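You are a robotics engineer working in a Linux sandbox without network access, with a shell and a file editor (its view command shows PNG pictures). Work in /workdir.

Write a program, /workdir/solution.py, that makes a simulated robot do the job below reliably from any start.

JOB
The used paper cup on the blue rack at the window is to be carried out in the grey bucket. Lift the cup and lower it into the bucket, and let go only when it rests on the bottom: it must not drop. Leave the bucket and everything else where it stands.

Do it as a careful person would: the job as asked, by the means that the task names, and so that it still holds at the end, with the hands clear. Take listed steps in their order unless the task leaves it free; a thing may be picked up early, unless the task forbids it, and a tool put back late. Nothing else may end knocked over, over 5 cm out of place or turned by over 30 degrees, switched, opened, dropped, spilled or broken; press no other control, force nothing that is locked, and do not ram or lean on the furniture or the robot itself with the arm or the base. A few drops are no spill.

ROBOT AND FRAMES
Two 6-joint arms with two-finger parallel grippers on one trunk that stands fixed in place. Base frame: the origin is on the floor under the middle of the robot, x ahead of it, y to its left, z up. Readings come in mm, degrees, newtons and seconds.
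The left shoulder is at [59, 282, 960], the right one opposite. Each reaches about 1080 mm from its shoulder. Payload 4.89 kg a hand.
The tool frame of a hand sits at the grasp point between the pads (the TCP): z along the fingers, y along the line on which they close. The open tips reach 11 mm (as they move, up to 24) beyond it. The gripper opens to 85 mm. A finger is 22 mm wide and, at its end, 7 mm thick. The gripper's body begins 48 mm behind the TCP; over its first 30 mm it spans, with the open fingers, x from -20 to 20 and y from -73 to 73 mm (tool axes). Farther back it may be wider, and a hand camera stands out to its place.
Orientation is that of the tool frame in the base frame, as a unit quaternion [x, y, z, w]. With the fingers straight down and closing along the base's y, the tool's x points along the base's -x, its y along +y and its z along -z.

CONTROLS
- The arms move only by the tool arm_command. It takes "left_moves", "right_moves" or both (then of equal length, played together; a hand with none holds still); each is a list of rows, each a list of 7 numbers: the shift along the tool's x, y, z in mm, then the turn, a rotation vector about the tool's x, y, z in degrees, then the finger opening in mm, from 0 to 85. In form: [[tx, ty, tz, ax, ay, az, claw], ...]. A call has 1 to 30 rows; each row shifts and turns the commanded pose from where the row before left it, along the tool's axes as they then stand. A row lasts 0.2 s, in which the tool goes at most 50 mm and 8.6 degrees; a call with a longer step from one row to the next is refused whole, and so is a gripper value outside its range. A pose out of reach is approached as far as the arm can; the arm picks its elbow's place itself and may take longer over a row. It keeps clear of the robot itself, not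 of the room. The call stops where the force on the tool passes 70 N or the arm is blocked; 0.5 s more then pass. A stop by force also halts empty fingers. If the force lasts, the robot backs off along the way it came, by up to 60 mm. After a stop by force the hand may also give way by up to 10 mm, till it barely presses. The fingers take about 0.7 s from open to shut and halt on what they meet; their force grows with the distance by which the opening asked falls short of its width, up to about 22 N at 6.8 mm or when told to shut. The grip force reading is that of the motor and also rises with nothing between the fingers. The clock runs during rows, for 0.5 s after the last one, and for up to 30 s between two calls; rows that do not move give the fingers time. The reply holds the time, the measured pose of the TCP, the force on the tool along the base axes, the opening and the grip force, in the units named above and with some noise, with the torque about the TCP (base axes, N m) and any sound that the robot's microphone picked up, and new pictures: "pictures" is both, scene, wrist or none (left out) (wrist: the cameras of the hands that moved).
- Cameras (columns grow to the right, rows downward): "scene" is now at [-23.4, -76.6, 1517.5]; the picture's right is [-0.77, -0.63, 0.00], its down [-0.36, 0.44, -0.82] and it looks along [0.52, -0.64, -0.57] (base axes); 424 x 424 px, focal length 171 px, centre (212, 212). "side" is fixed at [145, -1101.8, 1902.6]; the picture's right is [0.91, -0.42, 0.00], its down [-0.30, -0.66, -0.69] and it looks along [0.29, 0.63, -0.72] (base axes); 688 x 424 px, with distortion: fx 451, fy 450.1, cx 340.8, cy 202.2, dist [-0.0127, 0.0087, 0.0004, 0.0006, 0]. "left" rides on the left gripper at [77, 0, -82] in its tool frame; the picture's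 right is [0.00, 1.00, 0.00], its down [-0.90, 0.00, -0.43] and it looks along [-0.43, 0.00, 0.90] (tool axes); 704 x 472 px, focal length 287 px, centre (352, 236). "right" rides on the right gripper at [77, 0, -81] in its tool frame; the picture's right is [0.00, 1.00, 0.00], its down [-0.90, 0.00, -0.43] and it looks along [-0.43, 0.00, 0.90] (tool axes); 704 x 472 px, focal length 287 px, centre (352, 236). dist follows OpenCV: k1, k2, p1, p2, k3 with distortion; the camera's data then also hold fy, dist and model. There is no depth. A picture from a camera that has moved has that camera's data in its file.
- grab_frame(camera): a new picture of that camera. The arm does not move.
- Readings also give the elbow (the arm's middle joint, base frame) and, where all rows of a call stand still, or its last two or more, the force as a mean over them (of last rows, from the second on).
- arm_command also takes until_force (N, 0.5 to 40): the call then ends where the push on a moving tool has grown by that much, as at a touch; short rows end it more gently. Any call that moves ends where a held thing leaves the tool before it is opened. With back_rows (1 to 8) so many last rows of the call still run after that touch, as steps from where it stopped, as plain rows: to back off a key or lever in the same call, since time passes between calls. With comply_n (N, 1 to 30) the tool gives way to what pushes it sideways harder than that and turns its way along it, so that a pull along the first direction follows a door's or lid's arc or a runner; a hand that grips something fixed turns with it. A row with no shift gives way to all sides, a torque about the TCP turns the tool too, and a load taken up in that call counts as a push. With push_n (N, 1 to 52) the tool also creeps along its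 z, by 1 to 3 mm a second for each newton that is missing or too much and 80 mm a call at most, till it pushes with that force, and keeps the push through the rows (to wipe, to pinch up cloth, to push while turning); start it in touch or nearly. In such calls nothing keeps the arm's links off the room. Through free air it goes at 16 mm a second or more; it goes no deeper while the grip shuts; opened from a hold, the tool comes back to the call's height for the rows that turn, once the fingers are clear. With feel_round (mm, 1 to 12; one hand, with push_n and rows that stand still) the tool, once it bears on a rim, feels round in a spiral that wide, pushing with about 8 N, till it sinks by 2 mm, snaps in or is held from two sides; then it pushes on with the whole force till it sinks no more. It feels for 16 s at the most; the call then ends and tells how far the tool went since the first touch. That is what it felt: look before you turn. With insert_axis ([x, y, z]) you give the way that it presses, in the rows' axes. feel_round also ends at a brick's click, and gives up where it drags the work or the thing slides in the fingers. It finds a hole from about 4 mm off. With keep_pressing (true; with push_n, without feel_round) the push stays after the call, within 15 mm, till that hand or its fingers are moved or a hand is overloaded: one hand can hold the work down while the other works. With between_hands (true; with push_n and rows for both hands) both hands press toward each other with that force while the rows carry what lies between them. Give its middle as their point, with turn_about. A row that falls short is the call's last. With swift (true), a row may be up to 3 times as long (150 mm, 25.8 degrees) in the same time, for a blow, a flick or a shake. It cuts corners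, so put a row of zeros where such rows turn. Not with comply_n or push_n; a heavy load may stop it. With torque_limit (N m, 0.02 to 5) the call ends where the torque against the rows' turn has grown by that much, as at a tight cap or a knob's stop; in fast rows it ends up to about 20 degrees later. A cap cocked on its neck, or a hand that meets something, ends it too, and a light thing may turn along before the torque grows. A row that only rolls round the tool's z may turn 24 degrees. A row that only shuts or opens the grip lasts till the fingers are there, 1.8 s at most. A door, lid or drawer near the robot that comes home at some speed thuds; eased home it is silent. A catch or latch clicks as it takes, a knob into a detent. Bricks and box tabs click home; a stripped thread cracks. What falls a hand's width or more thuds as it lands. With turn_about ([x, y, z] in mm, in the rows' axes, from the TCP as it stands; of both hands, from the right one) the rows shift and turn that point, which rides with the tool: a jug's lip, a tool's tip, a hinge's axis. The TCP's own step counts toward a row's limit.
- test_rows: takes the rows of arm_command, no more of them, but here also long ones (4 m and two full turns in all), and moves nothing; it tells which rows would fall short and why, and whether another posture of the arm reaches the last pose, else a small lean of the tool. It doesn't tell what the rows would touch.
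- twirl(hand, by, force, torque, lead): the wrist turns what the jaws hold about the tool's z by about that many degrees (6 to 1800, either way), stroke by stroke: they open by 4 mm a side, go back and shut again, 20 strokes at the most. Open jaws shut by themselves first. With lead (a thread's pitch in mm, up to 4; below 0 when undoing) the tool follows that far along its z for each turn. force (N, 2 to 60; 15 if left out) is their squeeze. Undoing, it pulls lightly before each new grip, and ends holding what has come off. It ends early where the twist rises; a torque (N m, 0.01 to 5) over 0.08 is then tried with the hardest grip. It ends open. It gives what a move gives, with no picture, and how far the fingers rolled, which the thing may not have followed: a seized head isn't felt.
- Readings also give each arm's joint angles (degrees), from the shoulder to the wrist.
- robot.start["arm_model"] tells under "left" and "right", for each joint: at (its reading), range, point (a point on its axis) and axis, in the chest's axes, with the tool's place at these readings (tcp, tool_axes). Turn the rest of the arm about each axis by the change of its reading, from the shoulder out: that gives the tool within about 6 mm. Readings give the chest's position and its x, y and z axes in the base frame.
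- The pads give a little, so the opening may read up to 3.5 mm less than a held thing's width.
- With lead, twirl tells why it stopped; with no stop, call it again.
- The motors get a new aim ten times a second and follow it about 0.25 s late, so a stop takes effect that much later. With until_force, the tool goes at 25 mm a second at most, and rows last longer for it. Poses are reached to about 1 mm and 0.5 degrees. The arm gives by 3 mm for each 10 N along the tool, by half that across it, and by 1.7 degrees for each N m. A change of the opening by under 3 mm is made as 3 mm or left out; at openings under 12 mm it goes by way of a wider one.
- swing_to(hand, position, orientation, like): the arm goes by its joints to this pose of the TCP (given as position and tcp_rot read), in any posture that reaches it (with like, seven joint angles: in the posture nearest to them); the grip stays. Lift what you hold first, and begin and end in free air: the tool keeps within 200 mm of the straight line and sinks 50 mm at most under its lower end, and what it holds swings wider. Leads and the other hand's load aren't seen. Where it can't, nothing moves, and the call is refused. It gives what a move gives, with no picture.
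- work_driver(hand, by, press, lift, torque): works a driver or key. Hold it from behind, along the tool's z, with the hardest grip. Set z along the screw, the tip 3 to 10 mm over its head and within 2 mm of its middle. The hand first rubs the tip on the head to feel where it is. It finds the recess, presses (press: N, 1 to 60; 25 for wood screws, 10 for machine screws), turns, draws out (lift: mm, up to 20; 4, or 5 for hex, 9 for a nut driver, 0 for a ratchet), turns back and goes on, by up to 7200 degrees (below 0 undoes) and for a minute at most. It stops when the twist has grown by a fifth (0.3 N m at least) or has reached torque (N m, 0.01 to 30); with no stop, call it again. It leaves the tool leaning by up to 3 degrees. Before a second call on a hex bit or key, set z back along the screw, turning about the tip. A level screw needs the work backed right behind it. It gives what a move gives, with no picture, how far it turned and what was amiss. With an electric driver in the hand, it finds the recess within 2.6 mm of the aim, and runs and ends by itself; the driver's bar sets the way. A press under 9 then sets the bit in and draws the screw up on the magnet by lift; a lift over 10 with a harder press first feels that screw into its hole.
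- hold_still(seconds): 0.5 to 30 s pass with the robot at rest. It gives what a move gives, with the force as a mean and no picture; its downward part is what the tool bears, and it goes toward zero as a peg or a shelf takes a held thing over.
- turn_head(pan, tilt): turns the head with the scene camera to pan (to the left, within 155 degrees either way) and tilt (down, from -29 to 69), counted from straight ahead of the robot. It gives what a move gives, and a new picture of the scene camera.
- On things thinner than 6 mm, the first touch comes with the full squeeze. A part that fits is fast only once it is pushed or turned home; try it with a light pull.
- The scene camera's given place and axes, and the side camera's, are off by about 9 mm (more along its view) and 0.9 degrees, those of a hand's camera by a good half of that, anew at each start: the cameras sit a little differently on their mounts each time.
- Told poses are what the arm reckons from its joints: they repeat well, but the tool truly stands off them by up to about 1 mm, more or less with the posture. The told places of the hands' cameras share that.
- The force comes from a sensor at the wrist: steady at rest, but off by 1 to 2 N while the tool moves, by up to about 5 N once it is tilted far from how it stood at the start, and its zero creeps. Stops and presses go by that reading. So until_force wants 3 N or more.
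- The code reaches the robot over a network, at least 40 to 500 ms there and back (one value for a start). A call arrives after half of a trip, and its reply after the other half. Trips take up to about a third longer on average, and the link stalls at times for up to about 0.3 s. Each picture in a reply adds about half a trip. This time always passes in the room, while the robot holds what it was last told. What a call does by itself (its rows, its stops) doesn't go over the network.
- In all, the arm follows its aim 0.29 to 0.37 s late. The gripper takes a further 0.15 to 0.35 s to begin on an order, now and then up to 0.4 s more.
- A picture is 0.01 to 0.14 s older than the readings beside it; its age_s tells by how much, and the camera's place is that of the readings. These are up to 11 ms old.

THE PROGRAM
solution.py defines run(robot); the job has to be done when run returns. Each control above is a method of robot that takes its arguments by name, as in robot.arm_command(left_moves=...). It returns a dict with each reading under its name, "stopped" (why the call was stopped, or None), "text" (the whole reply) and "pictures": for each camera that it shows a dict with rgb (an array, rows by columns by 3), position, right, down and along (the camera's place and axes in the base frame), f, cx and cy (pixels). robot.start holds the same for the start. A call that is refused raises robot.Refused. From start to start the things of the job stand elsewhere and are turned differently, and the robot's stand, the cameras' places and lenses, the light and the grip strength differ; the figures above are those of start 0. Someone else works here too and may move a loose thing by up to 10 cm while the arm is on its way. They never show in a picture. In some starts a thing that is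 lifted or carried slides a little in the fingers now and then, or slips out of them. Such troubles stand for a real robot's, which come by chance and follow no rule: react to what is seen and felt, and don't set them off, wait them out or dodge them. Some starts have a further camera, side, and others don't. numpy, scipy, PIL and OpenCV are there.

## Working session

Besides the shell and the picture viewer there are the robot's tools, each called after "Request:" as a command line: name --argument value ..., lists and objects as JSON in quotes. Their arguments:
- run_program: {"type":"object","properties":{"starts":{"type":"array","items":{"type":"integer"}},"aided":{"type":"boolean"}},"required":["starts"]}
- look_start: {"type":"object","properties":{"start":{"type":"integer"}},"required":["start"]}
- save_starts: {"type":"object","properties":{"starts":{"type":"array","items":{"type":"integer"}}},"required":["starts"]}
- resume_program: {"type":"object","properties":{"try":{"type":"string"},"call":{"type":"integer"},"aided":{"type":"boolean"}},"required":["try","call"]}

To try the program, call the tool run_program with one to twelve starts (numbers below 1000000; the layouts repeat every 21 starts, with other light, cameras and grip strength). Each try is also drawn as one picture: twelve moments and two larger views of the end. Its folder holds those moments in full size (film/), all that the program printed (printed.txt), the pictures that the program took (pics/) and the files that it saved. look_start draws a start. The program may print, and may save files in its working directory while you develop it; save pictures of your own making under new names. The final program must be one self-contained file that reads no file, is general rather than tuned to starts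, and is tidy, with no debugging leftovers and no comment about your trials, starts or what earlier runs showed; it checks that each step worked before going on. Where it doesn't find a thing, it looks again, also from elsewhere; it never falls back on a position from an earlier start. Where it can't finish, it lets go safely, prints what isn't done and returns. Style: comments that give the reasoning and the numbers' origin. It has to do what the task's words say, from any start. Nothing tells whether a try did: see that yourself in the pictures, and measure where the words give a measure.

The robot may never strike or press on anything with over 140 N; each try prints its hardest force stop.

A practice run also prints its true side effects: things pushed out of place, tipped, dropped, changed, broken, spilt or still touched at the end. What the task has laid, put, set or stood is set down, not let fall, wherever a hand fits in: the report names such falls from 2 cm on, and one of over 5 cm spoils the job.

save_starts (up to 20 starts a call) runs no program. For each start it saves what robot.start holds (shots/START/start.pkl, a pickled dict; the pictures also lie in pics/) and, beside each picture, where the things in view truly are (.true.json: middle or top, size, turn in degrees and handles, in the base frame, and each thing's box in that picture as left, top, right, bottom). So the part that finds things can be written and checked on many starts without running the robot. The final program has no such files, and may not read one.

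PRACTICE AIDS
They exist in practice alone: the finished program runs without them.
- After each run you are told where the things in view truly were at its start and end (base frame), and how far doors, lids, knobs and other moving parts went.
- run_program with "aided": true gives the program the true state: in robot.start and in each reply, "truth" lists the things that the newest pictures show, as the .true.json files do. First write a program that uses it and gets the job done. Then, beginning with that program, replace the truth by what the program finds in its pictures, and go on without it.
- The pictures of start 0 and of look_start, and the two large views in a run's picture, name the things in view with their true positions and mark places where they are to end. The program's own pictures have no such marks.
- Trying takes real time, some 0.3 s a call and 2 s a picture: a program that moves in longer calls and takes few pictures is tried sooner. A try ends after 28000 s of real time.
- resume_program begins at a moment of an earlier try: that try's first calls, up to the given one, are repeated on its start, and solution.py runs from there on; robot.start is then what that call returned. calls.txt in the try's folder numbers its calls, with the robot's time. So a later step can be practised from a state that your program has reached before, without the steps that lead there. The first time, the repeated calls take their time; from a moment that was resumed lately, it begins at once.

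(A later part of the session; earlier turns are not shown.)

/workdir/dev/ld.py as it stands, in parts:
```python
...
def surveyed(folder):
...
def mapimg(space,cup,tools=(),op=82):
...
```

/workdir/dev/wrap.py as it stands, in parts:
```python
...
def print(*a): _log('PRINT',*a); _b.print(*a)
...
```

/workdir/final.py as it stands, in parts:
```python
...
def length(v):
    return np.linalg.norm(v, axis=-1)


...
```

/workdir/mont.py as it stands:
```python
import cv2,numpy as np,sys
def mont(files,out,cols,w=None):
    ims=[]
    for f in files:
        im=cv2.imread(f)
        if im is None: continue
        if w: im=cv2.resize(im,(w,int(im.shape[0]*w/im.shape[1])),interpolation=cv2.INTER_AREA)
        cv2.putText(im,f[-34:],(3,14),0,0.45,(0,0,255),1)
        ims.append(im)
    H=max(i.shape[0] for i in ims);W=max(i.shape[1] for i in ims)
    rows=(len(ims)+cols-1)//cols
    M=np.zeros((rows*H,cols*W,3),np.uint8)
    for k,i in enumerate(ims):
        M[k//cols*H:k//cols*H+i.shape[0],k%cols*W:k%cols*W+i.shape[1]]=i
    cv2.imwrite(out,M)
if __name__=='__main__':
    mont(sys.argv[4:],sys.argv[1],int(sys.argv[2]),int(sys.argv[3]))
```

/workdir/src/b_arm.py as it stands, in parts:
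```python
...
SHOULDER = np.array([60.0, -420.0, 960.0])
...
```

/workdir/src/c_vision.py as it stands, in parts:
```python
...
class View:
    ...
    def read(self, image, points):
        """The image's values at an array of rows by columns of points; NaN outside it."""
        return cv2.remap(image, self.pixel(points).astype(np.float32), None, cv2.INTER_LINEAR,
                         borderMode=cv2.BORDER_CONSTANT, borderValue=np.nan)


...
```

```bash
cd /workdir && cut -c1-260 runs/012_start0/log.txt | head -150
```

```text
  #1 4.0 do>park_left_arm>f 0 [250.4, -296.5, 1426.0] F [-0.4, 0.1, 0.1] w 85.3 0.0 q [-3, -21, 0, 59, 37, 90, -3] 
  #2 7.2 move>command>f 12 [146.7, -274.4, 1488.5] F [-0.7, 1.3, 0.8] w 85.3 0.0 q [54, -14, 0, 44, 22, 119, 106] 
  #3 pic shoot_row>shoot>f [('paper cup', [448.0, -416.0, 1005.0], 84), ('bucket', [441.0, -686.0, 1102.0], 0)]
  #4 8.7 move>command>f 2 [192.5, -236.6, 1487.9] F [-1.1, 0.4, 0.6] w 85.3 0.1 q [50, -9, 0, 42, 26, 119, 103] 
  #5 pic shoot_row>shoot>f [('paper cup', [448.0, -416.0, 1005.0], 84), ('bucket', [441.0, -686.0, 1102.0], 0)]
  #6 10.3 move>command>f 3 [239.3, -198.2, 1487.9] F [-0.4, 0.1, 1.1] w 85.3 0.1 q [48, -2, 0, 37, 29, 120, 101] 
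  #7 pic shoot_row>shoot>f [('paper cup', [448.0, -416.0, 1005.0], 84), ('bucket', [441.0, -686.0, 1102.0], 0)]
    find_mount_error (array([ 1.4, -2.9,  1. ]), 0.85) 0.1s
    rack_height 958.9 0.0s
    find_bucket [ 438.9 -686.4 1024.9] t0 h0 0.66 | [-119.7 -727.1 1024.9] t0 h0 0.31 | [ 425.2 -638.9 1024.9] t0 h0 0.28
    find_cup [ 451. -417.  994.] t84 h-71 0.79 | [ 466.4 -457.4  994. ] t84 h112 0.48 | [ 488.2 -484.9 1024.9] t180 h0 0.26
  #8 15.2 move>command>f 11 [351.7, -437.6, 1325.2] F [-0.7, 1.0, 0.6] w 85.3 0.1 q [-32, -32, 0, 88, 69, 88, -8] 
  #9 pic shoot_row>shoot>f [('paper cup', [448.0, -416.0, 1005.0], 84), ('bucket', [441.0, -686.0, 1102.0], 0)]
  #10 16.8 move>command>f 3 [376.6, -382.7, 1325.0] F [-0.4, 0.7, 0.5] w 85.3 0.1 q [-16, -27, 0, 86, 72, 92, 8] 
  #11 pic shoot_row>shoot>f [('paper cup', [448.0, -416.0, 1005.0], 84), ('bucket', [441.0, -686.0, 1102.0], 0)]
  #12 18.2 move>command>f 2 [401.9, -328.3, 1325.5] F [0.1, 0.4, 0.7] w 85.3 0.1 q [-4, -22, 0, 84, 74, 95, 20] 
  #13 pic shoot_row>shoot>f [('paper cup', [448.0, -416.0, 1005.0], 84), ('bucket', [441.0, -686.0, 1102.0], 0)]
    rack_height 963.7 0.0s
    find_cup [ 446.8 -414.   998.8] t84 h-71 0.87 | [ 464.3 -455.2  998.8] t84 h117 0.43 | [ 431.3 -381.1 1029.7] t0 h0 0.25
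    refit_bucket [ 434.8 -685.3  963.7] 0.1s
    plan_pick hold 59.0 z [ 42.6 -73.6 -52.6] x [ -1.1 -58.5  81.1] at [ 433.2 -374.5  994.5] roll -96 cost 3349 in [  0.    0.  257.1] out [-45.    0.  300.4] 0.1s
  #14 25.0 move>command>f 21 [403.8, -322.8, 1288.1] F [-0.6, 0.3, 2.0] w 82.3 0.1 q [27, -20, 0, 103, 87, 148, -77] 
  #15 35.0 move>command>f 15 [403.6, -323.3, 1064.8] F [-0.7, 1.0, 2.5] w 81.9 0.1 q [27, -14, 0, 133, 124, 148, -78] 
  #16 37.1 move>command>f 2 [403.6, -322.6, 1031.4] F [-1.3, 0.4, 1.8] w 81.9 0.1 q [27, -11, 0, 136, 129, 148, -77] 
  #17 pic take>shoot>f [('paper cup', [448.0, -416.0, 1005.0], 84), ('bucket', [441.0, -686.0, 1102.0], 0)]
    track_cup [ 449.7 -421.9 1002.7] t84 h-72 0.82
  #18 38.6 move>command>f 1 [407.7, -329.4, 1034.4] F [-1.1, 1.1, 1.5] w 81.9 0.1 q [26, -11, 0, 136, 130, 148, -78] 
  #19 pic take>shoot>f [('paper cup', [448.0, -416.0, 1005.0], 84), ('bucket', [441.0, -686.0, 1102.0], 0)]
    track_cup [ 450.1 -422.4 1001.8] t84 h-72 0.78
  #20 41.1 move>command>f 2 [421.9, -357.2, 1016.7] F [-0.6, 1.1, 1.6] w 81.9 0.1 q [21, -8, 0, 140, 145, 147, -88] 
  #21 pic take>shoot>f [('paper cup', [448.0, -416.0, 1005.0], 84), ('bucket', [441.0, -686.0, 1102.0], 0)]
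    track_cup [ 448.9 -419.6 1004. ] t84 h-72 0.84
  #22 42.4 move>command>f 1 [422.2, -354.1, 1017.6] F [-0.8, 0.2, 1.1] w 82.3 0.0 q [21, -8, 0, 139, 143, 147, -86] 
  #23 pic take>shoot>f [('paper cup', [448.0, -416.0, 1005.0], 84), ('bucket', [441.0, -686.0, 1102.0], 0)]
    track_cup [ 449.  -420.5 1002.7] t84 h-72 0.85
  #24 44.9 move>command>f 2 [436.1, -380.5, 999.0] F [-1.3, 0.7, 1.7] w 81.9 0.1 q [16, -4, 0, 142, 157, 146, -95] 
  #25 pic take>shoot>f [('paper cup', [448.0, -416.0, 1005.0], 84), ('bucket', [441.0, -686.0, 1102.0], 0)]
    track_cup [ 448.6 -418.2 1004.7] t84 h-72 0.88
  #26 46.1 move>command>f 1 [436.0, -378.1, 1000.5] F [-1.1, 1.2, 1.4] w 82.3 0.0 q [17, -4, 0, 141, 156, 147, -94] 
  #27 pic take>shoot>f [('paper cup', [448.0, -416.0, 1005.0], 84), ('bucket', [441.0, -686.0, 1102.0], 0)]
    track_cup [ 448.6 -418.3 1004.9] t84 h-72 0.88
  #28 47.8 grip>command>f 1 [435.8, -378.0, 1000.6] F [-1.0, 1.0, 1.0] w 59.5 7.8 q [17, -4, 0, 141, 156, 147, -94] 
  #29 49.1 move>command>f 4 [428.5, -377.9, 1011.2] F [-1.1, 0.0, 1.5] w 59.5 3.9 q [17, -7, 0, 141, 152, 147, -93] stopped in row 1 (right hand): the held thing left the tool; the commanded pose is now the measured one
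PRINT Setback: the cup slipped out of the fingers.
  #30 50.1 move>command>f 16 [416.2, -377.7, 1032.7] F [-0.3, 0.7, 2.8] w 59.8 0.2 q [18, -12, 0, 141, 147, 146, -93] stopped in row 2 (right hand): the held thing left the tool; the commanded pose is now the measured one
PRINT Setback: the cup slipped out of the fingers.
  #31 54.0 move>command>f 15 [390.4, -377.1, 1300.6] F [-0.9, 0.4, 1.2] w 59.5 0.1 q [19, -27, 0, 108, 96, 147, -90] 
  #32 59.4 move>command>f 23 [147.6, -273.4, 1489.1] F [-0.2, -0.1, 1.0] w 85.3 0.0 q [53, -13, 0, 43, 22, 119, 106] 
  #33 pic shoot_row>shoot>f [('paper cup', [449.0, -418.0, 1005.0], 84), ('bucket', [441.0, -686.0, 1102.0], 0)]
  #34 60.8 move>command>f 2 [193.0, -236.7, 1488.8] F [-0.4, -0.3, 1.2] w 85.3 0.1 q [50, -8, 0, 41, 26, 120, 103] 
  #35 pic shoot_row>shoot>f [('paper cup', [449.0, -418.0, 1005.0], 84), ('bucket', [441.0, -686.0, 1102.0], 0)]
  #36 62.5 move>command>f 3 [239.6, -198.2, 1488.6] F [-1.7, 1.2, 1.0] w 85.3 0.0 q [48, -3, 0, 37, 30, 120, 100] 
  #37 pic shoot_row>shoot>f [('paper cup', [449.0, -418.0, 1005.0], 84), ('bucket', [441.0, -686.0, 1102.0], 0)]
    find_mount_error (array([ 1.5, -2.6,  1.1]), 0.85) 0.1s
    rack_height 958.1 0.0s
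    find_bucket [ 439.  -687.9 1024.1] t0 h0 0.66 | [ 439.  -688.  1024.1] t0 h0 0.66 | [-120.7 -725.6 1024.1] t0 h0 0.30
    find_cup [ 451.9 -419.4  993.1] t84 h-71 0.78 | [ 467.  -459.7  993.1] t84 h111 0.47 | [ 459.4 -446.6 1024.1] t180 h0 0.26
  #38 67.3 move>command>f 11 [352.8, -438.7, 1323.9] F [0.0, 1.1, 0.7] w 85.3 0.1 q [-32, -31, 0, 88, 70, 88, -7] 
  #39 pic shoot_row>shoot>f [('paper cup', [449.0, -418.0, 1005.0], 84), ('bucket', [441.0, -686.0, 1102.0], 0)]
  #40 68.8 move>command>f 2 [377.9, -384.9, 1324.0] F [-0.7, 0.6, 1.4] w 85.3 0.1 q [-17, -27, 0, 87, 72, 92, 8] 
  #41 pic shoot_row>shoot>f [('paper cup', [449.0, -418.0, 1005.0], 84), ('bucket', [441.0, -686.0, 1102.0], 0)]
  #42 70.2 move>command>f 2 [403.2, -330.6, 1324.4] F [-0.8, 1.0, 0.0] w 85.3 0.0 q [-4, -22, 0, 84, 74, 95, 20] 
  #43 pic shoot_row>shoot>f [('paper cup', [449.0, -418.0, 1005.0], 84), ('bucket', [441.0, -686.0, 1102.0], 0)]
    rack_height 965.6 0.0s
    find_cup [ 446.5 -415.4 1000.7] t84 h-71 0.89 | [ 468.  -368.7 1000.7] t84 h20 0.31 | [ 439.  -416.3 1031.6] t0 h0 0.19
    refit_bucket [ 434.8 -681.6  965.6] 0.1s
    plan_pick hold 59.0 z [ 42.7 -73.6 -52.6] x [ -1.  -58.5  81.1] at [ 432.8 -375.9  996.4] roll -96 cost 3340 in [  0.    0.  257.1] out [-45.    0.  300.4] 0.1s
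  #44 76.8 move>command>f 21 [402.9, -324.8, 1290.7] F [-0.9, 0.4, 1.2] w 82.3 0.0 q [27, -21, 0, 103, 87, 148, -78] 
  #45 86.8 move>command>f 15 [403.7, -324.5, 1066.2] F [-2.1, 0.2, 1.4] w 82.3 0.1 q [27, -14, 0, 133, 124, 148, -79] 
  #46 88.9 move>command>f 2 [402.5, -324.6, 1033.1] F [-0.6, 0.5, 1.6] w 82.3 0.1 q [27, -11, 0, 136, 130, 148, -78] 
  #47 pic take>shoot>f [('paper cup', [449.0, -418.0, 1005.0], 84), ('bucket', [441.0, -686.0, 1102.0], 0)]
    track_cup [ 449.9 -424.  1002.1] t84 h-72 0.83
  #48 90.4 move>command>f 1 [407.1, -332.0, 1034.2] F [-1.4, 0.8, 1.7] w 82.3 0.2 q [26, -11, 0, 136, 131, 148, -80] 
  #49 pic take>shoot>f [('paper cup', [449.0, -418.0, 1005.0], 84), ('bucket', [441.0, -686.0, 1102.0], 0)]
    track_cup [ 450.4 -424.2 1001.7] t84 h-72 0.81
  #50 92.9 move>command>f 2 [423.2, -358.7, 1016.3] F [-1.2, 0.8, 2.2] w 82.3 0.1 q [20, -8, 0, 140, 145, 147, -88] 
  #51 pic take>shoot>f [('paper cup', [449.0, -418.0, 1005.0], 84), ('bucket', [441.0, -686.0, 1102.0], 0)]
    track_cup [ 449.9 -421.9 1003.4] t84 h-72 0.85
  #52 95.3 move>command>f 2 [437.2, -382.5, 999.3] F [-1.6, 1.0, 1.9] w 82.3 0.1 q [16, -4, 0, 142, 158, 146, -96] 
  #53 pic take>shoot>f [('paper cup', [449.0, -418.0, 1005.0], 84), ('bucket', [441.0, -686.0, 1102.0], 0)]
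    track_cup [ 449.6 -420.2 1004.3] t84 h-72 0.88
  #54 97.6 grip>command>f 1 [436.7, -382.3, 998.8] F [-1.2, 0.6, 2.1] w 63.9 0.0 q [16, -4, 0, 142, 158, 146, -96] 
  #55 102.0 move>command>f 4 [391.5, -381.7, 1074.4] F [-1.2, 0.0, 1.9] w 59.8 1.6 q [18, -21, 0, 139, 135, 147, -92] 
  #56 pic take>shoot>f [('paper cup', [405.0, -420.0, 1077.0], 91), ('bucket', [441.0, -686.0, 1102.0], 0)]
    find_held_cup [ 405.5 -421.1 1074.6] t89 h-69 0.89 | [ 405.6 -421.9 1075.2] t90 h-69 0.87
    find_held_cup (array([-3.7, -0.1,  2.4]), 6.1) 0.1s
  #57 105.5 move>command>f 12 [391.6, -381.2, 1298.9] F [-0.6, 0.3, 1.6] w 59.8 1.5 q [18, -27, 0, 109, 99, 147, -93] 
    plan_descent z [ 29.5  35.2 -88.8] roll -108 at [ 468.5 -649.3 1084.8] cup [30. 30. 74.] tilt 174 cost [ 0.  0.  0.  0.  0.  0.  0.  0. 15.] 0.2s
  #58 111.5 move>command>f 25 [468.3, -650.0, 1380.4] F [0.2, 1.6, -0.9] w 59.8 1.3 q [-60, 4, 0, 51, 44, 64, -109] 
  #59 pic lower_into_bucket>shoot>f [('paper cup', [463.0, -655.0, 1340.0], 176), ('bucket', [441.0, -686.0, 1102.0], 0)]
    find_held_cup [ 464.4 -652.3 1337.5] t173 h-132 0.85 | [ 464.  -652.1 1337.8] t174 h-132 0.85
    find_held_cup (array([ 1. , -0.1,  1. ]), 1.1) 0.1s
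    find_bottom [ 438.3 -687.6 1035.2] t0 h0 0.51 | [ 460.5 -595.3 1035.2] t0 h0 0.27 | [ 547.3 -606.4 1035.2] t0 h0 0.27
  #60 123.4 move>command>f 15 [473.2, -656.1, 1121.4] F [-0.6, 1.6, -0.5] w 59.8 1.9 q [-60, -6, 0, 100, 84, 64, -109] 
  #61 pic set_down>shoot>f [('paper cup', [468.0, -661.0, 1081.0], 176), ('bucket', [441.0, -686.0, 1102.0], 0)]
    find_held_cup [ 472.8 -655.8 1071.8] t169 h-141 0.65 | [ 470.6 -657.4 1075.3] t171 h-139 0.54
    find_held_cup (array([ 0.2, -0.8,  8.9]), 5.8) 0.1s
PRINT Setback: the cup has slid in the fingers.
  #62 127.4 move>command>f 14 [471.3, -654.7, 1381.1] F [-0.3, 1.5, -0.8] w 59.8 1.1 q [-60, 4, 0, 50, 44, 65, -108] 
    plan_descent z [-46.8 -27.  -84.1] roll 112 at [ 397.6 -701.1 1092.6] cup [-45. -15.  74.] tilt 174 cost [  0.   0.   0.   0.   0.   0.  13.  75. 245.] 0.2s
  #63 134.4 move>command>f 30 [398.3, -701.5, 1389.2] F [0.7, -0.4, 1.4] w 59.8 1.7 q [-41, 10, 0, 44, 42, 121, 112] 
  #64 pic lower_into_bucket>shoot>f [('paper cup', [401.0, -699.0, 1348.0], 177), ('bucket', [441.0, -686.0, 1102.0], 0)]
    find_held_cup [ 394.9 -702.4 1341.5] t175 h52 0.76 | [ 394.5 -702.7 1341.1] t174 h50 0.75
    find_held_cup (array([-0. ,  0.1, -2. ]), 2.1) 0.1s
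    find_bottom [ 441.4 -682.7 1035.2] t0 h0 0.33 | [ 350.2 -784.7 1035.2] t0 h0 0.17 | [ 452.7 -618.8 1035.2] t0 h0 0.13
  #65 141.6 move>command>f 30 [194.8, -354.6, 1468.3] F [-1.3, -0.1, 0.9] w 59.8 1.6 q [13, -25, 0, 57, 37, 114, 108] 
  #66 144.1 move>command>f 7 [146.5, -273.6, 1487.3] F [-0.1, 0.6, 0.8] w 59.8 0.9 q [54, -13, 0, 44, 22, 119, 107] 
  #67 pic shoot_row>shoot>f [('paper cup', [143.0, -270.0, 1447.0], 178), ('bucket', [441.0, -686.0, 1102.0], 0)]
  #68 145.5 move>command>f 2 [193.2, -236.9, 1488.2] F [-0.3, 1.0, 0.9] w 59.8 1.3 q [50, -9, 0, 42, 27, 120, 103] 
  #69 pic shoot_row>shoot>f [('paper cup', [190.0, -233.0, 1448.0], 178), ('bucket', [441.0, -686.0, 1102.0], 0)]
  #70 147.1 move>command>f 3 [239.7, -197.8, 1488.8] F [-0.5, 0.6, 1.1] w 59.8 1.6 q [48, -2, 0, 37, 30, 120, 100] 
  #71 pic shoot_row>shoot>f [('paper cup', [236.0, -194.0, 1448.0], 178), ('bucket', [441.0, -686.0, 1102.0], 0)]
    find_bucket [-114.  -713.5 1035.2] t0 h0 0.28 | [   9.9 -717.6 1035.2] t0 h0 0.27 | [-112.5 -846.  1035.2] t0 h0 0.23
  #72 149.6 move>command>f 5 [243.5, -326.9, 1473.5] F [0.0, 0.6, 0.8] w 59.8 1.3 q [13, -20, 0, 53, 40, 111, 72] 
  #73 pic shoot_row>shoot>f [('paper cup', [238.0, -318.0, 1434.0], 170), ('bucket', [441.0, -686.0, 1102.0], 0)]
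  #74 151.1 move>command>f 2 [295.9, -298.4, 1473.6] F [0.6, 0.2, 1.7] w 59.8 2.2 q [17, -12, 0, 49, 41, 112, 78] 
  #75 pic shoot_row>shoot>f [('paper cup', [290.0, -289.0, 1434.0], 170), ('bucket', [441.0, -686.0, 1102.0], 0)]
  #76 152.7 move>command>f 3 [348.7, -268.5, 1473.9] F [0.4, 0.3, 1.5] w 59.8 2.0 q [20, -5, 0, 43, 42, 112, 80] 
  #77 pic shoot_row>shoot>f [('paper cup', [343.0, -259.0, 1434.0], 171), ('bucket', [441.0, -686.0, 1102.0], 0)]
    find_bucket [ 591.8 -216.8 1035.2] t0 h0 0.23 | [ 537.1 -431.5 1035.2] t0 h0 0.16 | [ -88.  -671.7 1035.2] t0 h0 0.13
  #78 155.2 move>command>f 5 [362.6, -264.7, 1452.3] F [-0.2, 0.4, 2.3] w 59.8 1.5 q [19, -4, 0, 46, 43, 111, 111] 
  #79 pic shoot_row>shoot>f [('paper cup', [368.0, -252.0, 1414.0], 167), ('bucket', [441.0, -686.0, 1102.0], 0)]
  #80 156.8 move>command>f 3 [421.7, -265.8, 1461.3] F [-0.4, 0.2, 2.2] w 59.8 1.4 q [16, 4, 0, 36, 42, 111, 108] 
  #81 pic shoot_row>shoot>f [('paper cup', [427.0, -253.0, 1422.0], 167), ('bucket', [441.0, -686.0, 1102.0], 0)]
  #82 158.5 move>command>f 3 [481.7, -266.7, 1469.6] F [-0.4, 0.4, 1.5] w 59.8 1.4 q [14, 14, 0, 21, 39, 111, 106] 
  #83 pic shoot_row>shoot>f [('paper cup', [487.0, -254.0, 1431.0], 167), ('bucket', [441.0, -686.0, 1102.0], 0)]
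    find_bucket [   5.3 -607.4 1035.2] t0 h0 0.25 | [  296.5 -1068.8  1035.2] t0 h0 0.23 | [ -92.4 -534.5 1035.2] t0 h0 0.22
  #84 164.6 move>command>f 23 [471.8, -492.6, 1488.2] F [-0.2, 2.8, -0.5] w 59.8 1.0 q [-47, 5, 0, 29, 28, 60, -103] 
  #85 pic shoot_row>shoot>f [('paper cup', [470.0, -497.0, 1448.0], 177), ('bucket', [441.0, -686.0, 1102.0], 0)]
  #86 166.2 move>command>f 3 [423.5, -456.2, 1489.2] F [0.0, 1.8, -1.2] w 59.8 1.7 q [-49, -3, 0, 36, 26, 61, -106] 
  #87 pic shoot_row>shoot>f [('paper cup', [421.0, -461.0, 1449.0], 177), ('bucket', [441.0, -686.0, 1102.0], 0)]
  #88 167.6 move>command>f 2 [375.7, -421.6, 1488.0] F [-0.2, 1.5, -0.8] w 59.8 1.1 q [-53, -10, 0, 41, 22, 61, -109] 
  #89 pic shoot_row>shoot>f [('paper cup', [373.0, -426.0, 1447.0], 178), ('bucket', [441.0, -686.0, 1102.0], 0)]
    find_bucket [ 203.9 -235.4 1035.2] t0 h0 0.24 | [ 310.5  213.5 1035.2] t0 h0 0.23 | [ 325.9  165.6 1035.2] t0 h0 0.16
  #90 175.1 move>command>f 30 [138.6, -323.9, 1490.0] F [0.7, 0.0, 1.7] w 59.8 1.8 q [20, -13, 0, 36, 12, 107, 102] 
  #91 177.4 move>command>f 7 [83.1, -300.5, 1490.4] F [0.7, -0.1, 2.2] w 59.8 1.5 q [43, -5, 0, 28, -4, 105, 152] 
  #92 pic shoot_row>shoot>f [('paper cup', [84.0, -295.0, 1450.0], 177), ('bucket', [441.0, -686.0, 1102.0], 0)]
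  #93 179.0 move>command>f 3 [142.1, -317.2, 1488.4] F [-0.4, 0.5, 2.3] w 59.8 1.6 q [29, -7, 0, 32, 3, 110, 139] 
  #94 pic shoot_row>shoot>f [('paper cup', [143.0, -312.0, 1448.0], 177), ('bucket', [441.0, -686.0, 1102.0], 0)]
  #95 180.4 move>command>f 2 [198.4, -332.3, 1488.1] F [0.3, -0.7, 2.1] w 59.8 1.7 q [20, -6, 0, 34, 9, 114, 130] 
  #96 pic shoot_row>shoot>f [('paper cup', [200.0, -327.0, 1447.0], 178), ('bucket', [441.0, -686.0, 1102.0], 0)]
    find_bucket [ 441.7 -680.8 1035.2] t0 h0 0.67 | [-346.7 -682.1 1035.2] t0 h0 0.23 | [-190.5 -516.5 1035.2] t0 h0 0.19
    plan_descent z [-46.8 -27.  -84.1] roll 113 at [ 401.  -694.3 1092.6] cup [-45. -15.  74.] tilt 174 cost [  0.   0.   0.   0.   0.   0.  13.  75. 248.] 0.2s
  #97 185.1 move>command>f 15 [401.8, -693.9, 1388.8] F [0.9, -0.5, 1.5] w 59.8 1.7 q [-40, 10, 0, 44, 41, 121, 113] 
  #98 pic lower_into_bucket>shoot>f [('paper cup', [405.0, -692.0, 1348.0], 177), ('bucket', [441.0, -686.0, 1102.0], 0)]
    find_held_cup [ 398.  -695.7 1340.6] t174 h51 0.77 | [ 398.  -695.6 1340.6] t175 h48 0.75
    find_held_cup (array([-0.4,  0.5, -1.2]), 2.1) 0.1s
    find_bottom [ 444.1 -683.7 1035.2] t0 h0 0.38 | [ 331.2 -755.3 1035.2] t0 h0 0.20 | [ 455.1 -612.8 1035.2] t0 h0 0.13
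  #99 192.3 move>command>f 30 [195.3, -353.3, 1470.4] F [0.5, 0.4, 0.8] w 59.8 2.0 q [13, -25, 0, 56, 37, 114, 108] 
  #100 194.5 move>command>f 7 [146.6, -273.6, 1489.2] F [-0.3, 0.9, 1.3] w 59.8 1.2 q [54, -13, 0, 43, 22, 119, 107] 
```

View /workdir/runs/012_start21/film.png

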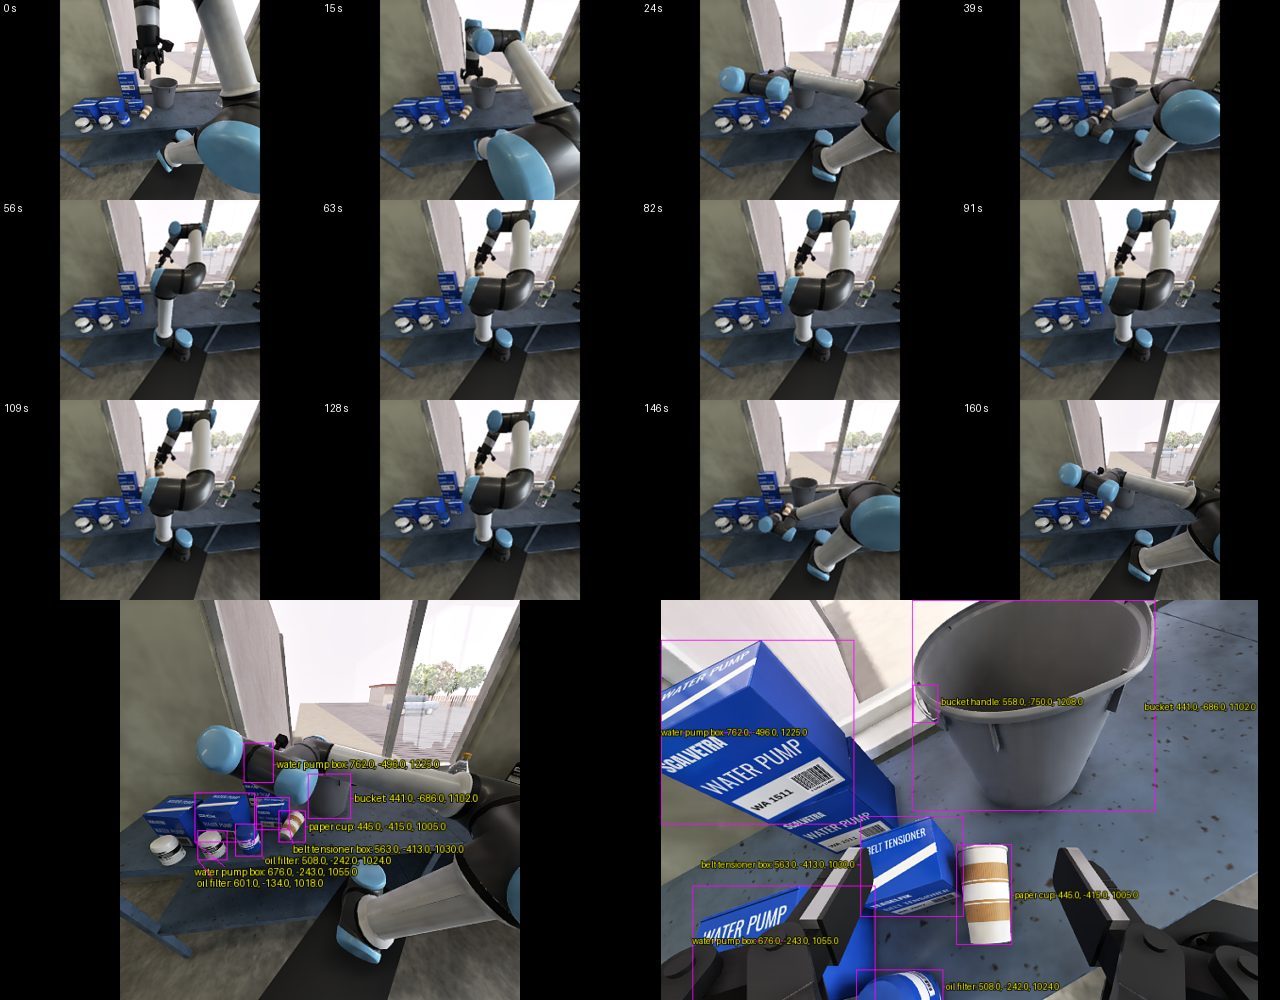

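```bash
cd /workdir && cut -c1-250 runs/012_start42/log.txt | sed -n 18,60p; cat > /tmp/t7.py <<'E'
exec(open('/workdir/dev/ld.py').read())
start,calls=pickle.load(open('/workdir/runs/012_start21/rec.pkl','rb'))
print(json.dumps(start['arm_model']['right'])[:1500])
for i in (27,29,30,33):
    r=calls[i][2];print(r['right_elbow'],r['right_joint angles'])
j,cup=surveyed('/workdir/runs/012_start21')
d=length(j.space.top-SHOULDER[:2]);k=np.argsort(d)[:400:40];print(np.c_[j.space.top[k],d[k]])
E
python3 /tmp/t7.py; ls runs/012_start21 runs/012_start21/film runs/012_start21/pics | head -70
```

```text
    rack_height 970.2 0.0s
    find_cup [ 444.2 -419.5 1005.3] t84 h-70 0.89 | [ 464.9 -372.5 1005.3] t84 h20 0.30 | [ 437.9 -418.5 1036.2] t0 h0 0.22
    refit_bucket [ 438.6 -682.7  970.2] 0.1s
    plan_pick hold 59.0 z [ 43.5 -73.1 -52.6] x [ -0.4 -58.5  81.1] at [ 430.1 -380.1 1001. ] roll -99 cost 3260 in [  0.    0.  257.1] out [-45.    0.  300.4] 0.1s
  #14 30.8 move>command>f 21 [400.5, -329.0, 1295.2] F [-1.0, 0.4, -0.3] w 82.4 0.0 q [27, -22, 0, 104, 88, 148, -80] 
  #15 41.1 move>command>f 15 [400.1, -328.5, 1070.0] F [-0.6, 0.6, -0.4] w 82.0 0.0 q [27, -16, 0, 134, 124, 148, -80] 
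  #16 43.5 move>command>f 2 [399.7, -328.7, 1037.6] F [-0.7, 0.2, -0.3] w 82.0 0.0 q [27, -13, 0, 137, 130, 148, -80] 
  #17 pic take>shoot>f [('paper cup', [448.0, -416.0, 1005.0], 84), ('bucket', [441.0, -686.0, 1102.0], 0)]
    track_cup [ 450.4 -420.7 1005.5] t84 h-70 0.85
  #18 45.8 move>command>f 1 [405.4, -330.5, 1038.8] F [-1.2, 0.8, -1.1] w 82.4 0.2 q [26, -12, 0, 137, 133, 148, -82] 
  #19 pic take>shoot>f [('paper cup', [448.0, -416.0, 1005.0], 84), ('bucket', [441.0, -686.0, 1102.0], 0)]
    track_cup [ 450.1 -421.2 1005.2] t84 h-71 0.83
  #20 49.1 move>command>f 2 [421.7, -355.9, 1018.4] F [-1.3, 0.3, -0.4] w 82.0 0.0 q [21, -8, 0, 140, 146, 147, -89] 
  #21 pic take>shoot>f [('paper cup', [448.0, -416.0, 1005.0], 84), ('bucket', [441.0, -686.0, 1102.0], 0)]
    track_cup [ 448.7 -419.3 1006.7] t84 h-71 0.89
  #22 52.4 move>command>f 2 [434.7, -378.8, 1002.4] F [-0.8, 0.8, -0.3] w 82.0 0.1 q [16, -5, 0, 142, 158, 145, -97] 
  #23 pic take>shoot>f [('paper cup', [448.0, -416.0, 1005.0], 84), ('bucket', [441.0, -686.0, 1102.0], 0)]
    track_cup [ 447.1 -418.4 1007. ] t84 h-71 0.89
  #24 55.0 grip>command>f 1 [434.6, -378.6, 1002.5] F [-1.0, 1.2, 0.2] w 60.0 3.8 q [16, -5, 0, 142, 158, 145, -97] 
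  #25 59.6 move>command>f 4 [390.1, -379.5, 1077.9] F [-0.2, 0.0, -0.6] w 59.2 2.4 q [19, -22, 0, 139, 135, 147, -93] 
  #26 pic take>shoot>f [('paper cup', [404.0, -418.0, 1081.0], 83), ('bucket', [441.0, -686.0, 1102.0], 0)]
    find_held_cup [ 403.1 -419.  1081.8] t85 h-69 0.87 | [ 404.3 -420.8 1080.6] t83 h-70 0.85
    find_held_cup (array([-0.4,  0.7,  0. ]), 2.0) 0.1s
  #27 64.0 move>command>f 12 [389.4, -379.5, 1302.8] F [-0.4, 1.0, -1.3] w 59.2 2.0 q [19, -28, 0, 108, 99, 146, -93] 
    plan_descent z [ 35.   41.7 -83.9] roll -116 at [ 471.4 -649.3 1087.7] cup [30. 30. 74.] tilt 174 cost [  0.   0.   0.   0.   0.   0.   0.  12. 192.] 0.6s
  #28 70.8 move>command>f 25 [472.5, -649.5, 1383.9] F [0.0, 0.5, -0.6] w 59.2 2.1 q [-62, 4, 0, 51, 41, 60, -116] 
  #29 pic lower_into_bucket>shoot>f [('paper cup', [470.0, -652.0, 1342.0], 174), ('bucket', [441.0, -686.0, 1102.0], 0)]
    find_held_cup [ 468.3 -654.1 1344.1] t176 h-119 0.80 | [ 468.3 -654.  1344.4] t175 h-120 0.78
    find_held_cup (array([ 0.5,  0.1, -2.7]), 1.9) 0.1s
    find_bottom [ 479.  -612.3 1037.9] t0 h0 0.24 | [ 506.8 -559.4 1037.9] t0 h0 0.24 | [ 507.9 -637.4 1037.9] t0 h0 0.23
  #30 74.7 move>command>f 30 [406.8, -560.8, 1405.9] F [0.0, 0.1, -0.9] w 59.2 1.5 q [-62, -13, 0, 63, 46, 63, -69] stopped in row 10 (right hand): the arm was blocked; the commanded pose is now the measured one
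PRINT Setback: stopped in row 10 (right hand): the arm was blocked; the commanded pose is now the measured one.
    plan_descent z [ 35.   41.7 -83.9] roll -116 at [ 471.4 -649.3 1087.7] cup [30. 30. 74.] tilt 174 cost [  0.   0.   0.   0.   0.   0.   0.  12. 192.] 0.6s
  #31 77.8 move>command>f 7 [472.3, -650.0, 1384.3] F [-0.5, 0.5, -0.9] w 59.2 2.0 q [-62, 4, 0, 51, 41, 60, -116] 
  #32 pic lower_into_bucket>shoot>f [('paper cup', [470.0, -654.0, 1343.0], 174), ('bucket', [441.0, -686.0, 1102.0], 0)]
    find_held_cup [ 468.  -655.2 1344.9] t176 h-115 0.80 | [ 468.1 -655.1 1344.9] t176 h-117 0.79
    find_held_cup (array([ 0.8, -0.1, -3.3]), 2.1) 0.1s
    find_bottom [ 505.  -638.5 1037.9] t0 h0 0.27 | [ 535.5 -607.6 1037.9] t0 h0 0.22 | [ 482.1 -604.4 1037.9] t0 h0 0.22
  #33 81.6 move>command>f 30 [415.4, -573.9, 1404.3] F [0.2, 0.9, -0.9] w 59.2 2.7 q [-63, -11, 0, 62, 45, 63, -75] stopped in row 9 (right hand): the arm was blocked; the commanded pose is now the measured one
PRINT Setback: stopped in row 9 (right hand): the arm was blocked; the commanded pose is now the measured one.
    plan_descent z [ 35.   41.7 -83.9] roll -116 at [ 471.4 -649.3 1087.7] cup [30. 30. 74.] tilt 174 cost [  0.   0.   0.   0.   0.   0.   0.  12. 192.] 0.6s
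  #34 84.7 move>command>f 6 [471.5, -649.6, 1384.0] F [0.3, 0.6, -0.5] w 59.2 1.9 q [-62, 4, 0, 51, 41, 60, -116] 
  #35 pic lower_into_bucket>shoot>f [('paper cup', [470.0, -653.0, 1343.0], 174), ('bucket', [441.0, -686.0, 1102.0], 0)]
{"at": [-9.81, -24.55, 0.0, 59.52, 34.91, 90.0, -9.87], "range": [[-170.0, 170.0], [-95.0, 112.0], [0.0, 0.0], [2.0, 164.0], [-66.0, 273.0], [-170.0, 170.0], [-175.0, 175.0]], "point": [[60.0, -420.0, 0.0], [83.5, -284.0, 0.0], [83.5, -284.0, 0.0], [-112.8, -383.0, 386.6], [108.6, -421.3, 707.8], [130.2, -296.2, 707.8], [228.7, -313.2, 607.7]], "axis": [[0.0, 0.0, 1.0], [0.1703, 0.9854, 0.0], [0.0, 0.0, 0.0], [0.1703, 0.9854, 0.0], [-0.1703, -0.9854, 0.0], [-0.9854, 0.1703, 0.001], [-0.001, 0.0001, -1.0]], "slides": [false, false, false, false, false, false, false], "tcp": [228.5, -313.2, 465.7], "tool_axes": [[-1.0, -0.0011, 0.001], [-0.0011, 1.0, 0.0001], [-0.001, 0.0001, -1.0]]}
[79.1, -439.9, 1383.9] [-61.7, 3.6, 0.0, 52.0, 41.4, 59.3, -115.7]
[28.1, -343.0, 1376.9] [-62.6, -11.3, 0.0, 61.9, 45.1, 63.4, -72.9]
[25.0, -336.1, 1374.9] [-62.8, -12.4, 0.0, 62.6, 45.2, 63.3, -70.0]
[28.0, -343.0, 1377.0] [-62.8, -11.3, 0.0, 61.9, 45.2, 63.2, -73.4]
[[  42.  -444.7   30.6]
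 [  30.2 -448.7   41.4]
 [ 118.2 -414.5   58.5]
 [ 120.8 -427.    61.2]
 [ 121.8 -435.7   63.8]
 [ 124.8 -436.5   66.9]
 [ 136.8 -539.5  142. ]
 [ 184.4 -498.3  147. ]
 [ 190.3 -496.9  151.3]
 [ 190.6 -505.5  156.1]]
runs/012_start21:
calls.txt
film
film.png
log.txt
pics
printed.txt
rec.pkl
solution.py

runs/012_start21/film:
00_0s.png
01_15s.png
02_24s.png
03_39s.png
04_56s.png
05_63s.png
06_82s.png
07_91s.png
08_109s.png
09_128s.png
10_146s.png
11_160s.png

runs/012_start21/pics:
000_left.json
000_left.png
000_right.json
000_right.png
000_scene.json
000_scene.png
000_side.json
000_side.png
004_right.json
004_right.png
006_right.json
006_right.png
008_right.json
008_right.png
011_right.json
011_right.png
013_right.json
013_right.png
015_right.json
015_right.png
021_right.json
021_right.png
023_right.json
023_right.png
026_right.json
026_right.png
028_right.json
028_right.png
032_right.json
032_right.png
036_right.json
036_right.png
041_right.json
041_right.png
045_right.json
045_right.png
049_right.json
049_right.png
053_right.json
053_right.png
057_right.json
057_right.png
062_right.json
062_right.png
066_right.json
```

```bash
cd /workdir && python3 mont.py /tmp/m.png 2 700 runs/012_start21/film/04_56s.png runs/012_start21/film/05_63s.png runs/012_start21/pics/032_right.png runs/012_start21/pics/000_side.png; cat > /tmp/t7.py <<'E'
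exec(open('/workdir/dev/ld.py').read())
j,cup=surveyed('/workdir/runs/012_start21')
cv2.imwrite('/tmp/map.png',mapimg(j.space,cup))
E
python3 /tmp/t7.py
```

```text
(no output)
```

View /tmp/m.png

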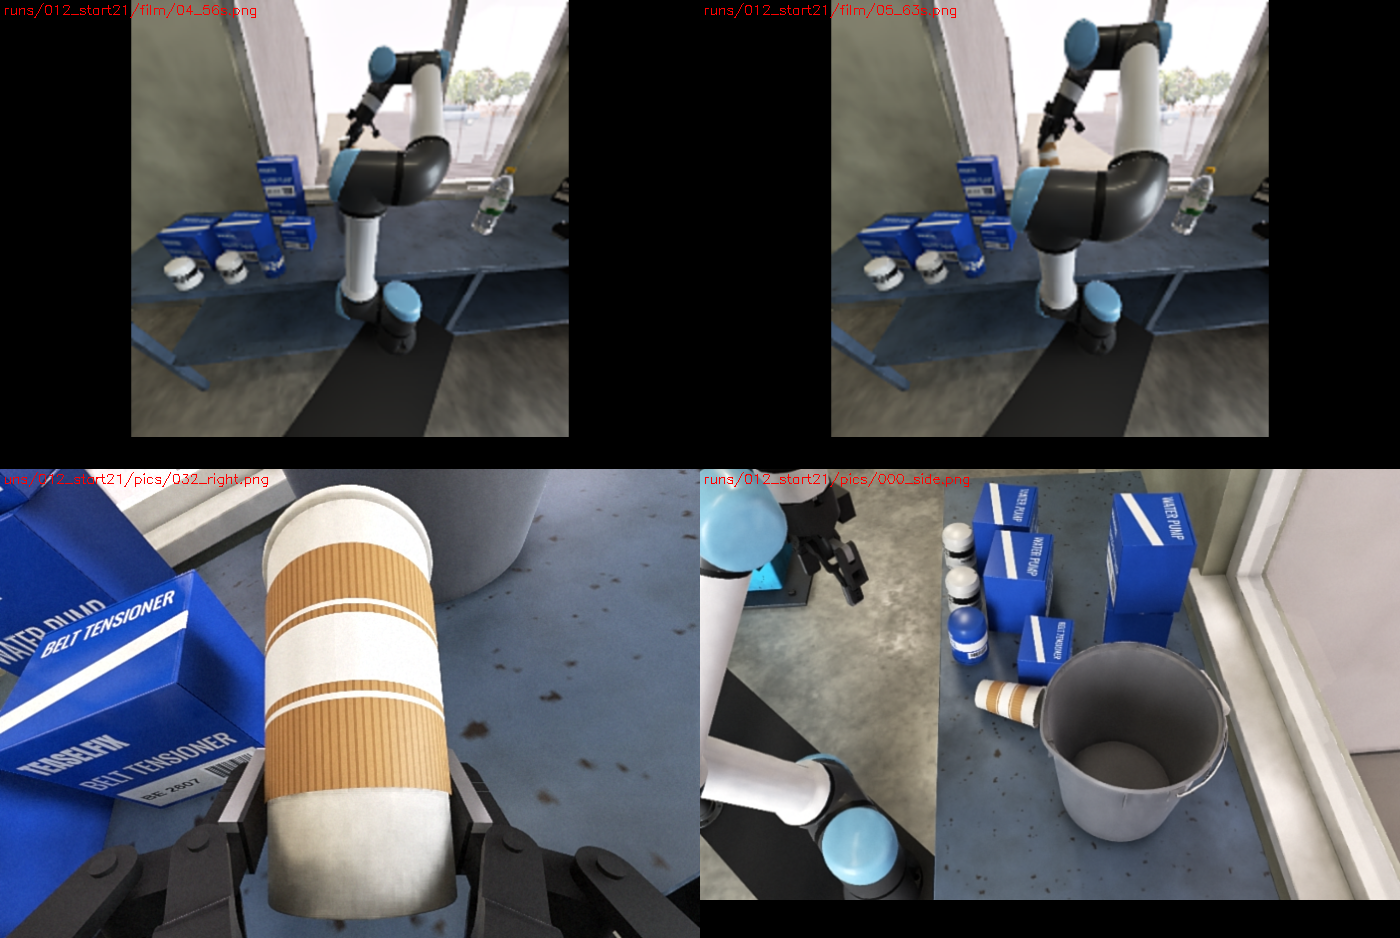

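View /tmp/map.png

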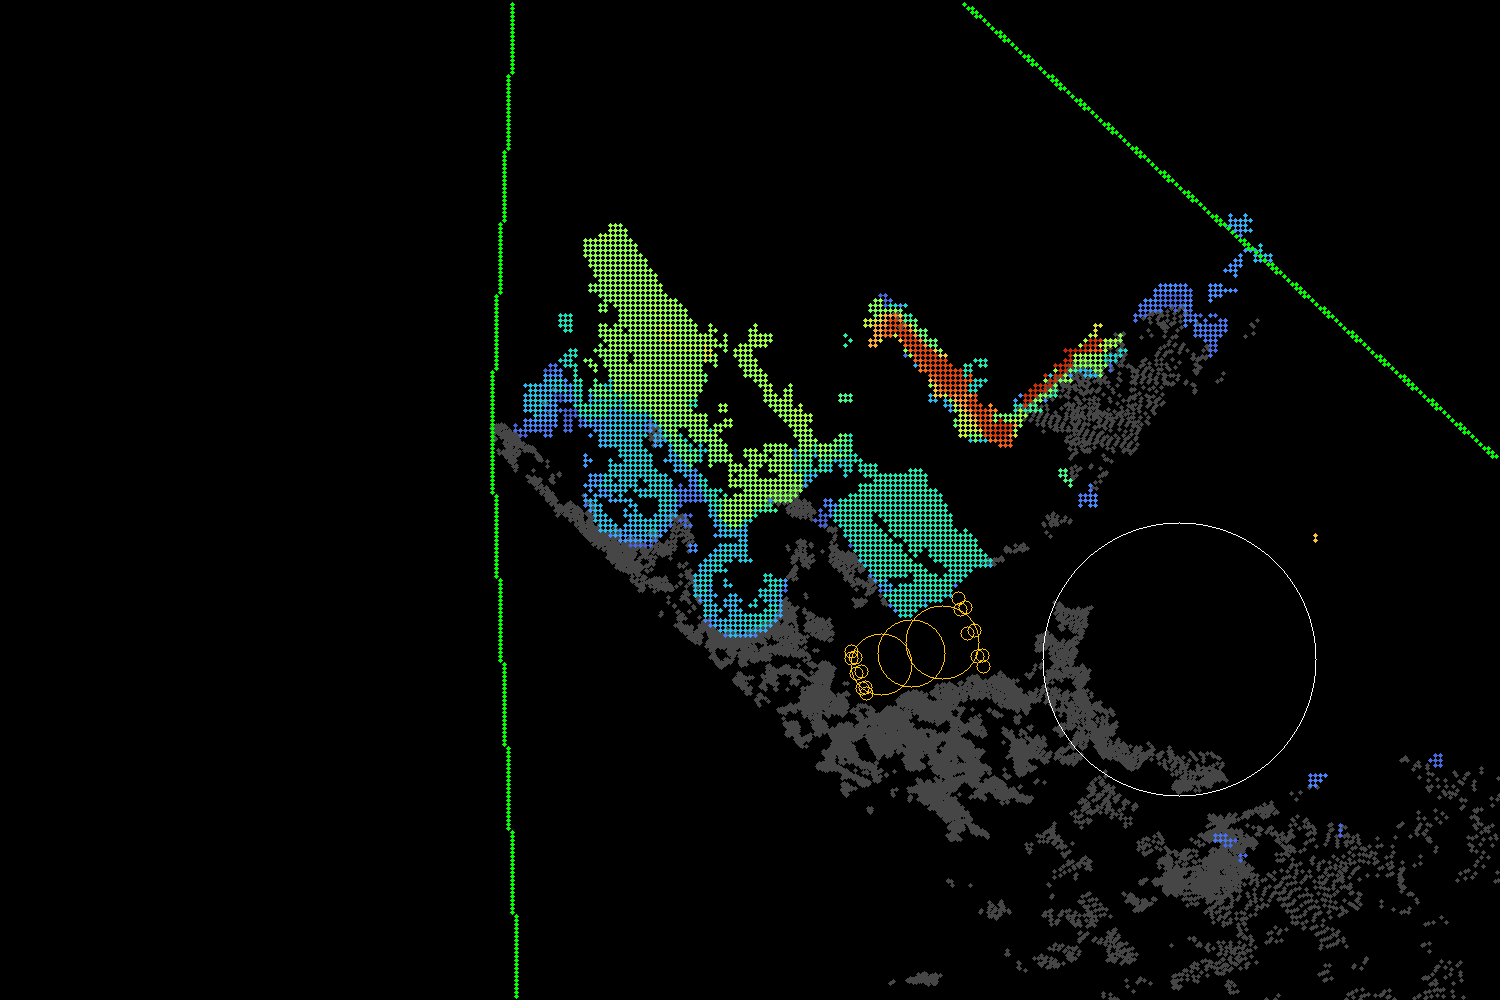

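```bash
cd /workdir && cat > /tmp/t8.py <<'E'
exec(open('/workdir/dev/ld.py').read())
for s in list(range(0,23))+[24,25]:
    things={}
    for f in glob.glob(f'shots/{s}/pics/*.true.json'):
        d=json.load(open(f))
        for t in (d if isinstance(d,list) else d.get('things',d.get('truth'))):
            things[(t['name'],tuple(t['centre']))]=t
    st=pickle.load(open(f'shots/{s}/start.pkl','rb'))
    print(s,'pan',st['head pan, tilt'][0],' '.join(f"{n[:9]}({c[0]:.0f},{c[1]:.0f})" for (n,c),t in sorted(things.items()) if n in('bucket','paper cup','belt tensioner box') or c[2]>1215 and 'pump' in n), [t.get('turn',t.get('yaw')) for (n,c),t in things.items() if n=='belt tensioner box'])
E
python3 /tmp/t8.py; cat shots/0/pics/000_scene.true.json | head -c 900
```

```text
0 pan -50.8 bucket(441,-686) paper cup(448,-416) []
1 pan -16.1 bucket(691,-230) paper cup(593,-9) []
2 pan -4.0 bucket(653,-120) paper cup(603,201) []
3 pan -9.9 bucket(848,-134) paper cup(565,84) []
4 pan -4.7 bucket(686,-164) paper cup(502,135) []
5 pan -19.6 bucket(640,-224) paper cup(595,-6) []
6 pan 5.4 bucket(779,-59) paper cup(556,116) []
7 pan -16.0 bucket(720,-225) paper cup(576,65) []
8 pan -0.6 bucket(706,-160) paper cup(505,222) []
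9 pan -5.6 bucket(708,-93) paper cup(641,148) []
10 pan -4.9 bucket(790,-192) paper cup(471,146) []
11 pan -20.9 bucket(855,-317) paper cup(620,5) []
12 pan 1.6 bucket(778,-107) paper cup(579,238) []
13 pan -36.2 belt tens(740,-18) bucket(726,-506) paper cup(624,-187) [-102.0]
14 pan -17.5 bucket(693,-216) paper cup(564,47) []
15 pan -19.4 bucket(667,-345) paper cup(567,-45) []
16 pan -11.9 bucket(785,-306) paper cup(556,1) []
17 pan -9.2 bucket(718,-146) paper cup(665,164) []
18 pan -1.6 bucket(730,-78) paper cup(596,204) []
19 pan 1.0 bucket(695,-129) paper cup(508,280) []
20 pan -25.6 bucket(827,-250) paper cup(556,-121) []
21 pan -49.5 bucket(441,-686) paper cup(448,-416) []
22 pan -21.2 bucket(691,-230) paper cup(593,-9) []
24 pan -6.0 bucket(848,-134) paper cup(565,84) []
25 pan -7.6 bucket(686,-164) paper cup(502,135) []
{"time_s": 0.0, "things": [{"name": "paper cup", "centre": [448.0, -416.0, 1005.0], "size": [85.0, 83.0, 132.0], "yaw": 21.0, "tilt": 84, "foot_top_z": [953.0, 1058.0], "box": [165, 219, 193, 252]}, {"name": "bucket", "centre": [441.0, -686.0, 1102.0], "size": [280.0, 276.0, 265.0], "yaw": 61.0, "tilt": 0, "foot_top_z": [970.0, 1235.0], "box": [187, 160, 248, 228]}, {"name": "oil filter", "centre": [706.0, -15.0, 1018.0], "size": [78.0, 78.0, 97.0], "yaw": -135.0, "tilt": 0, "foot_top_z": [970.0, 1067.0], "box": [27, 246, 66, 278]}]}
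```

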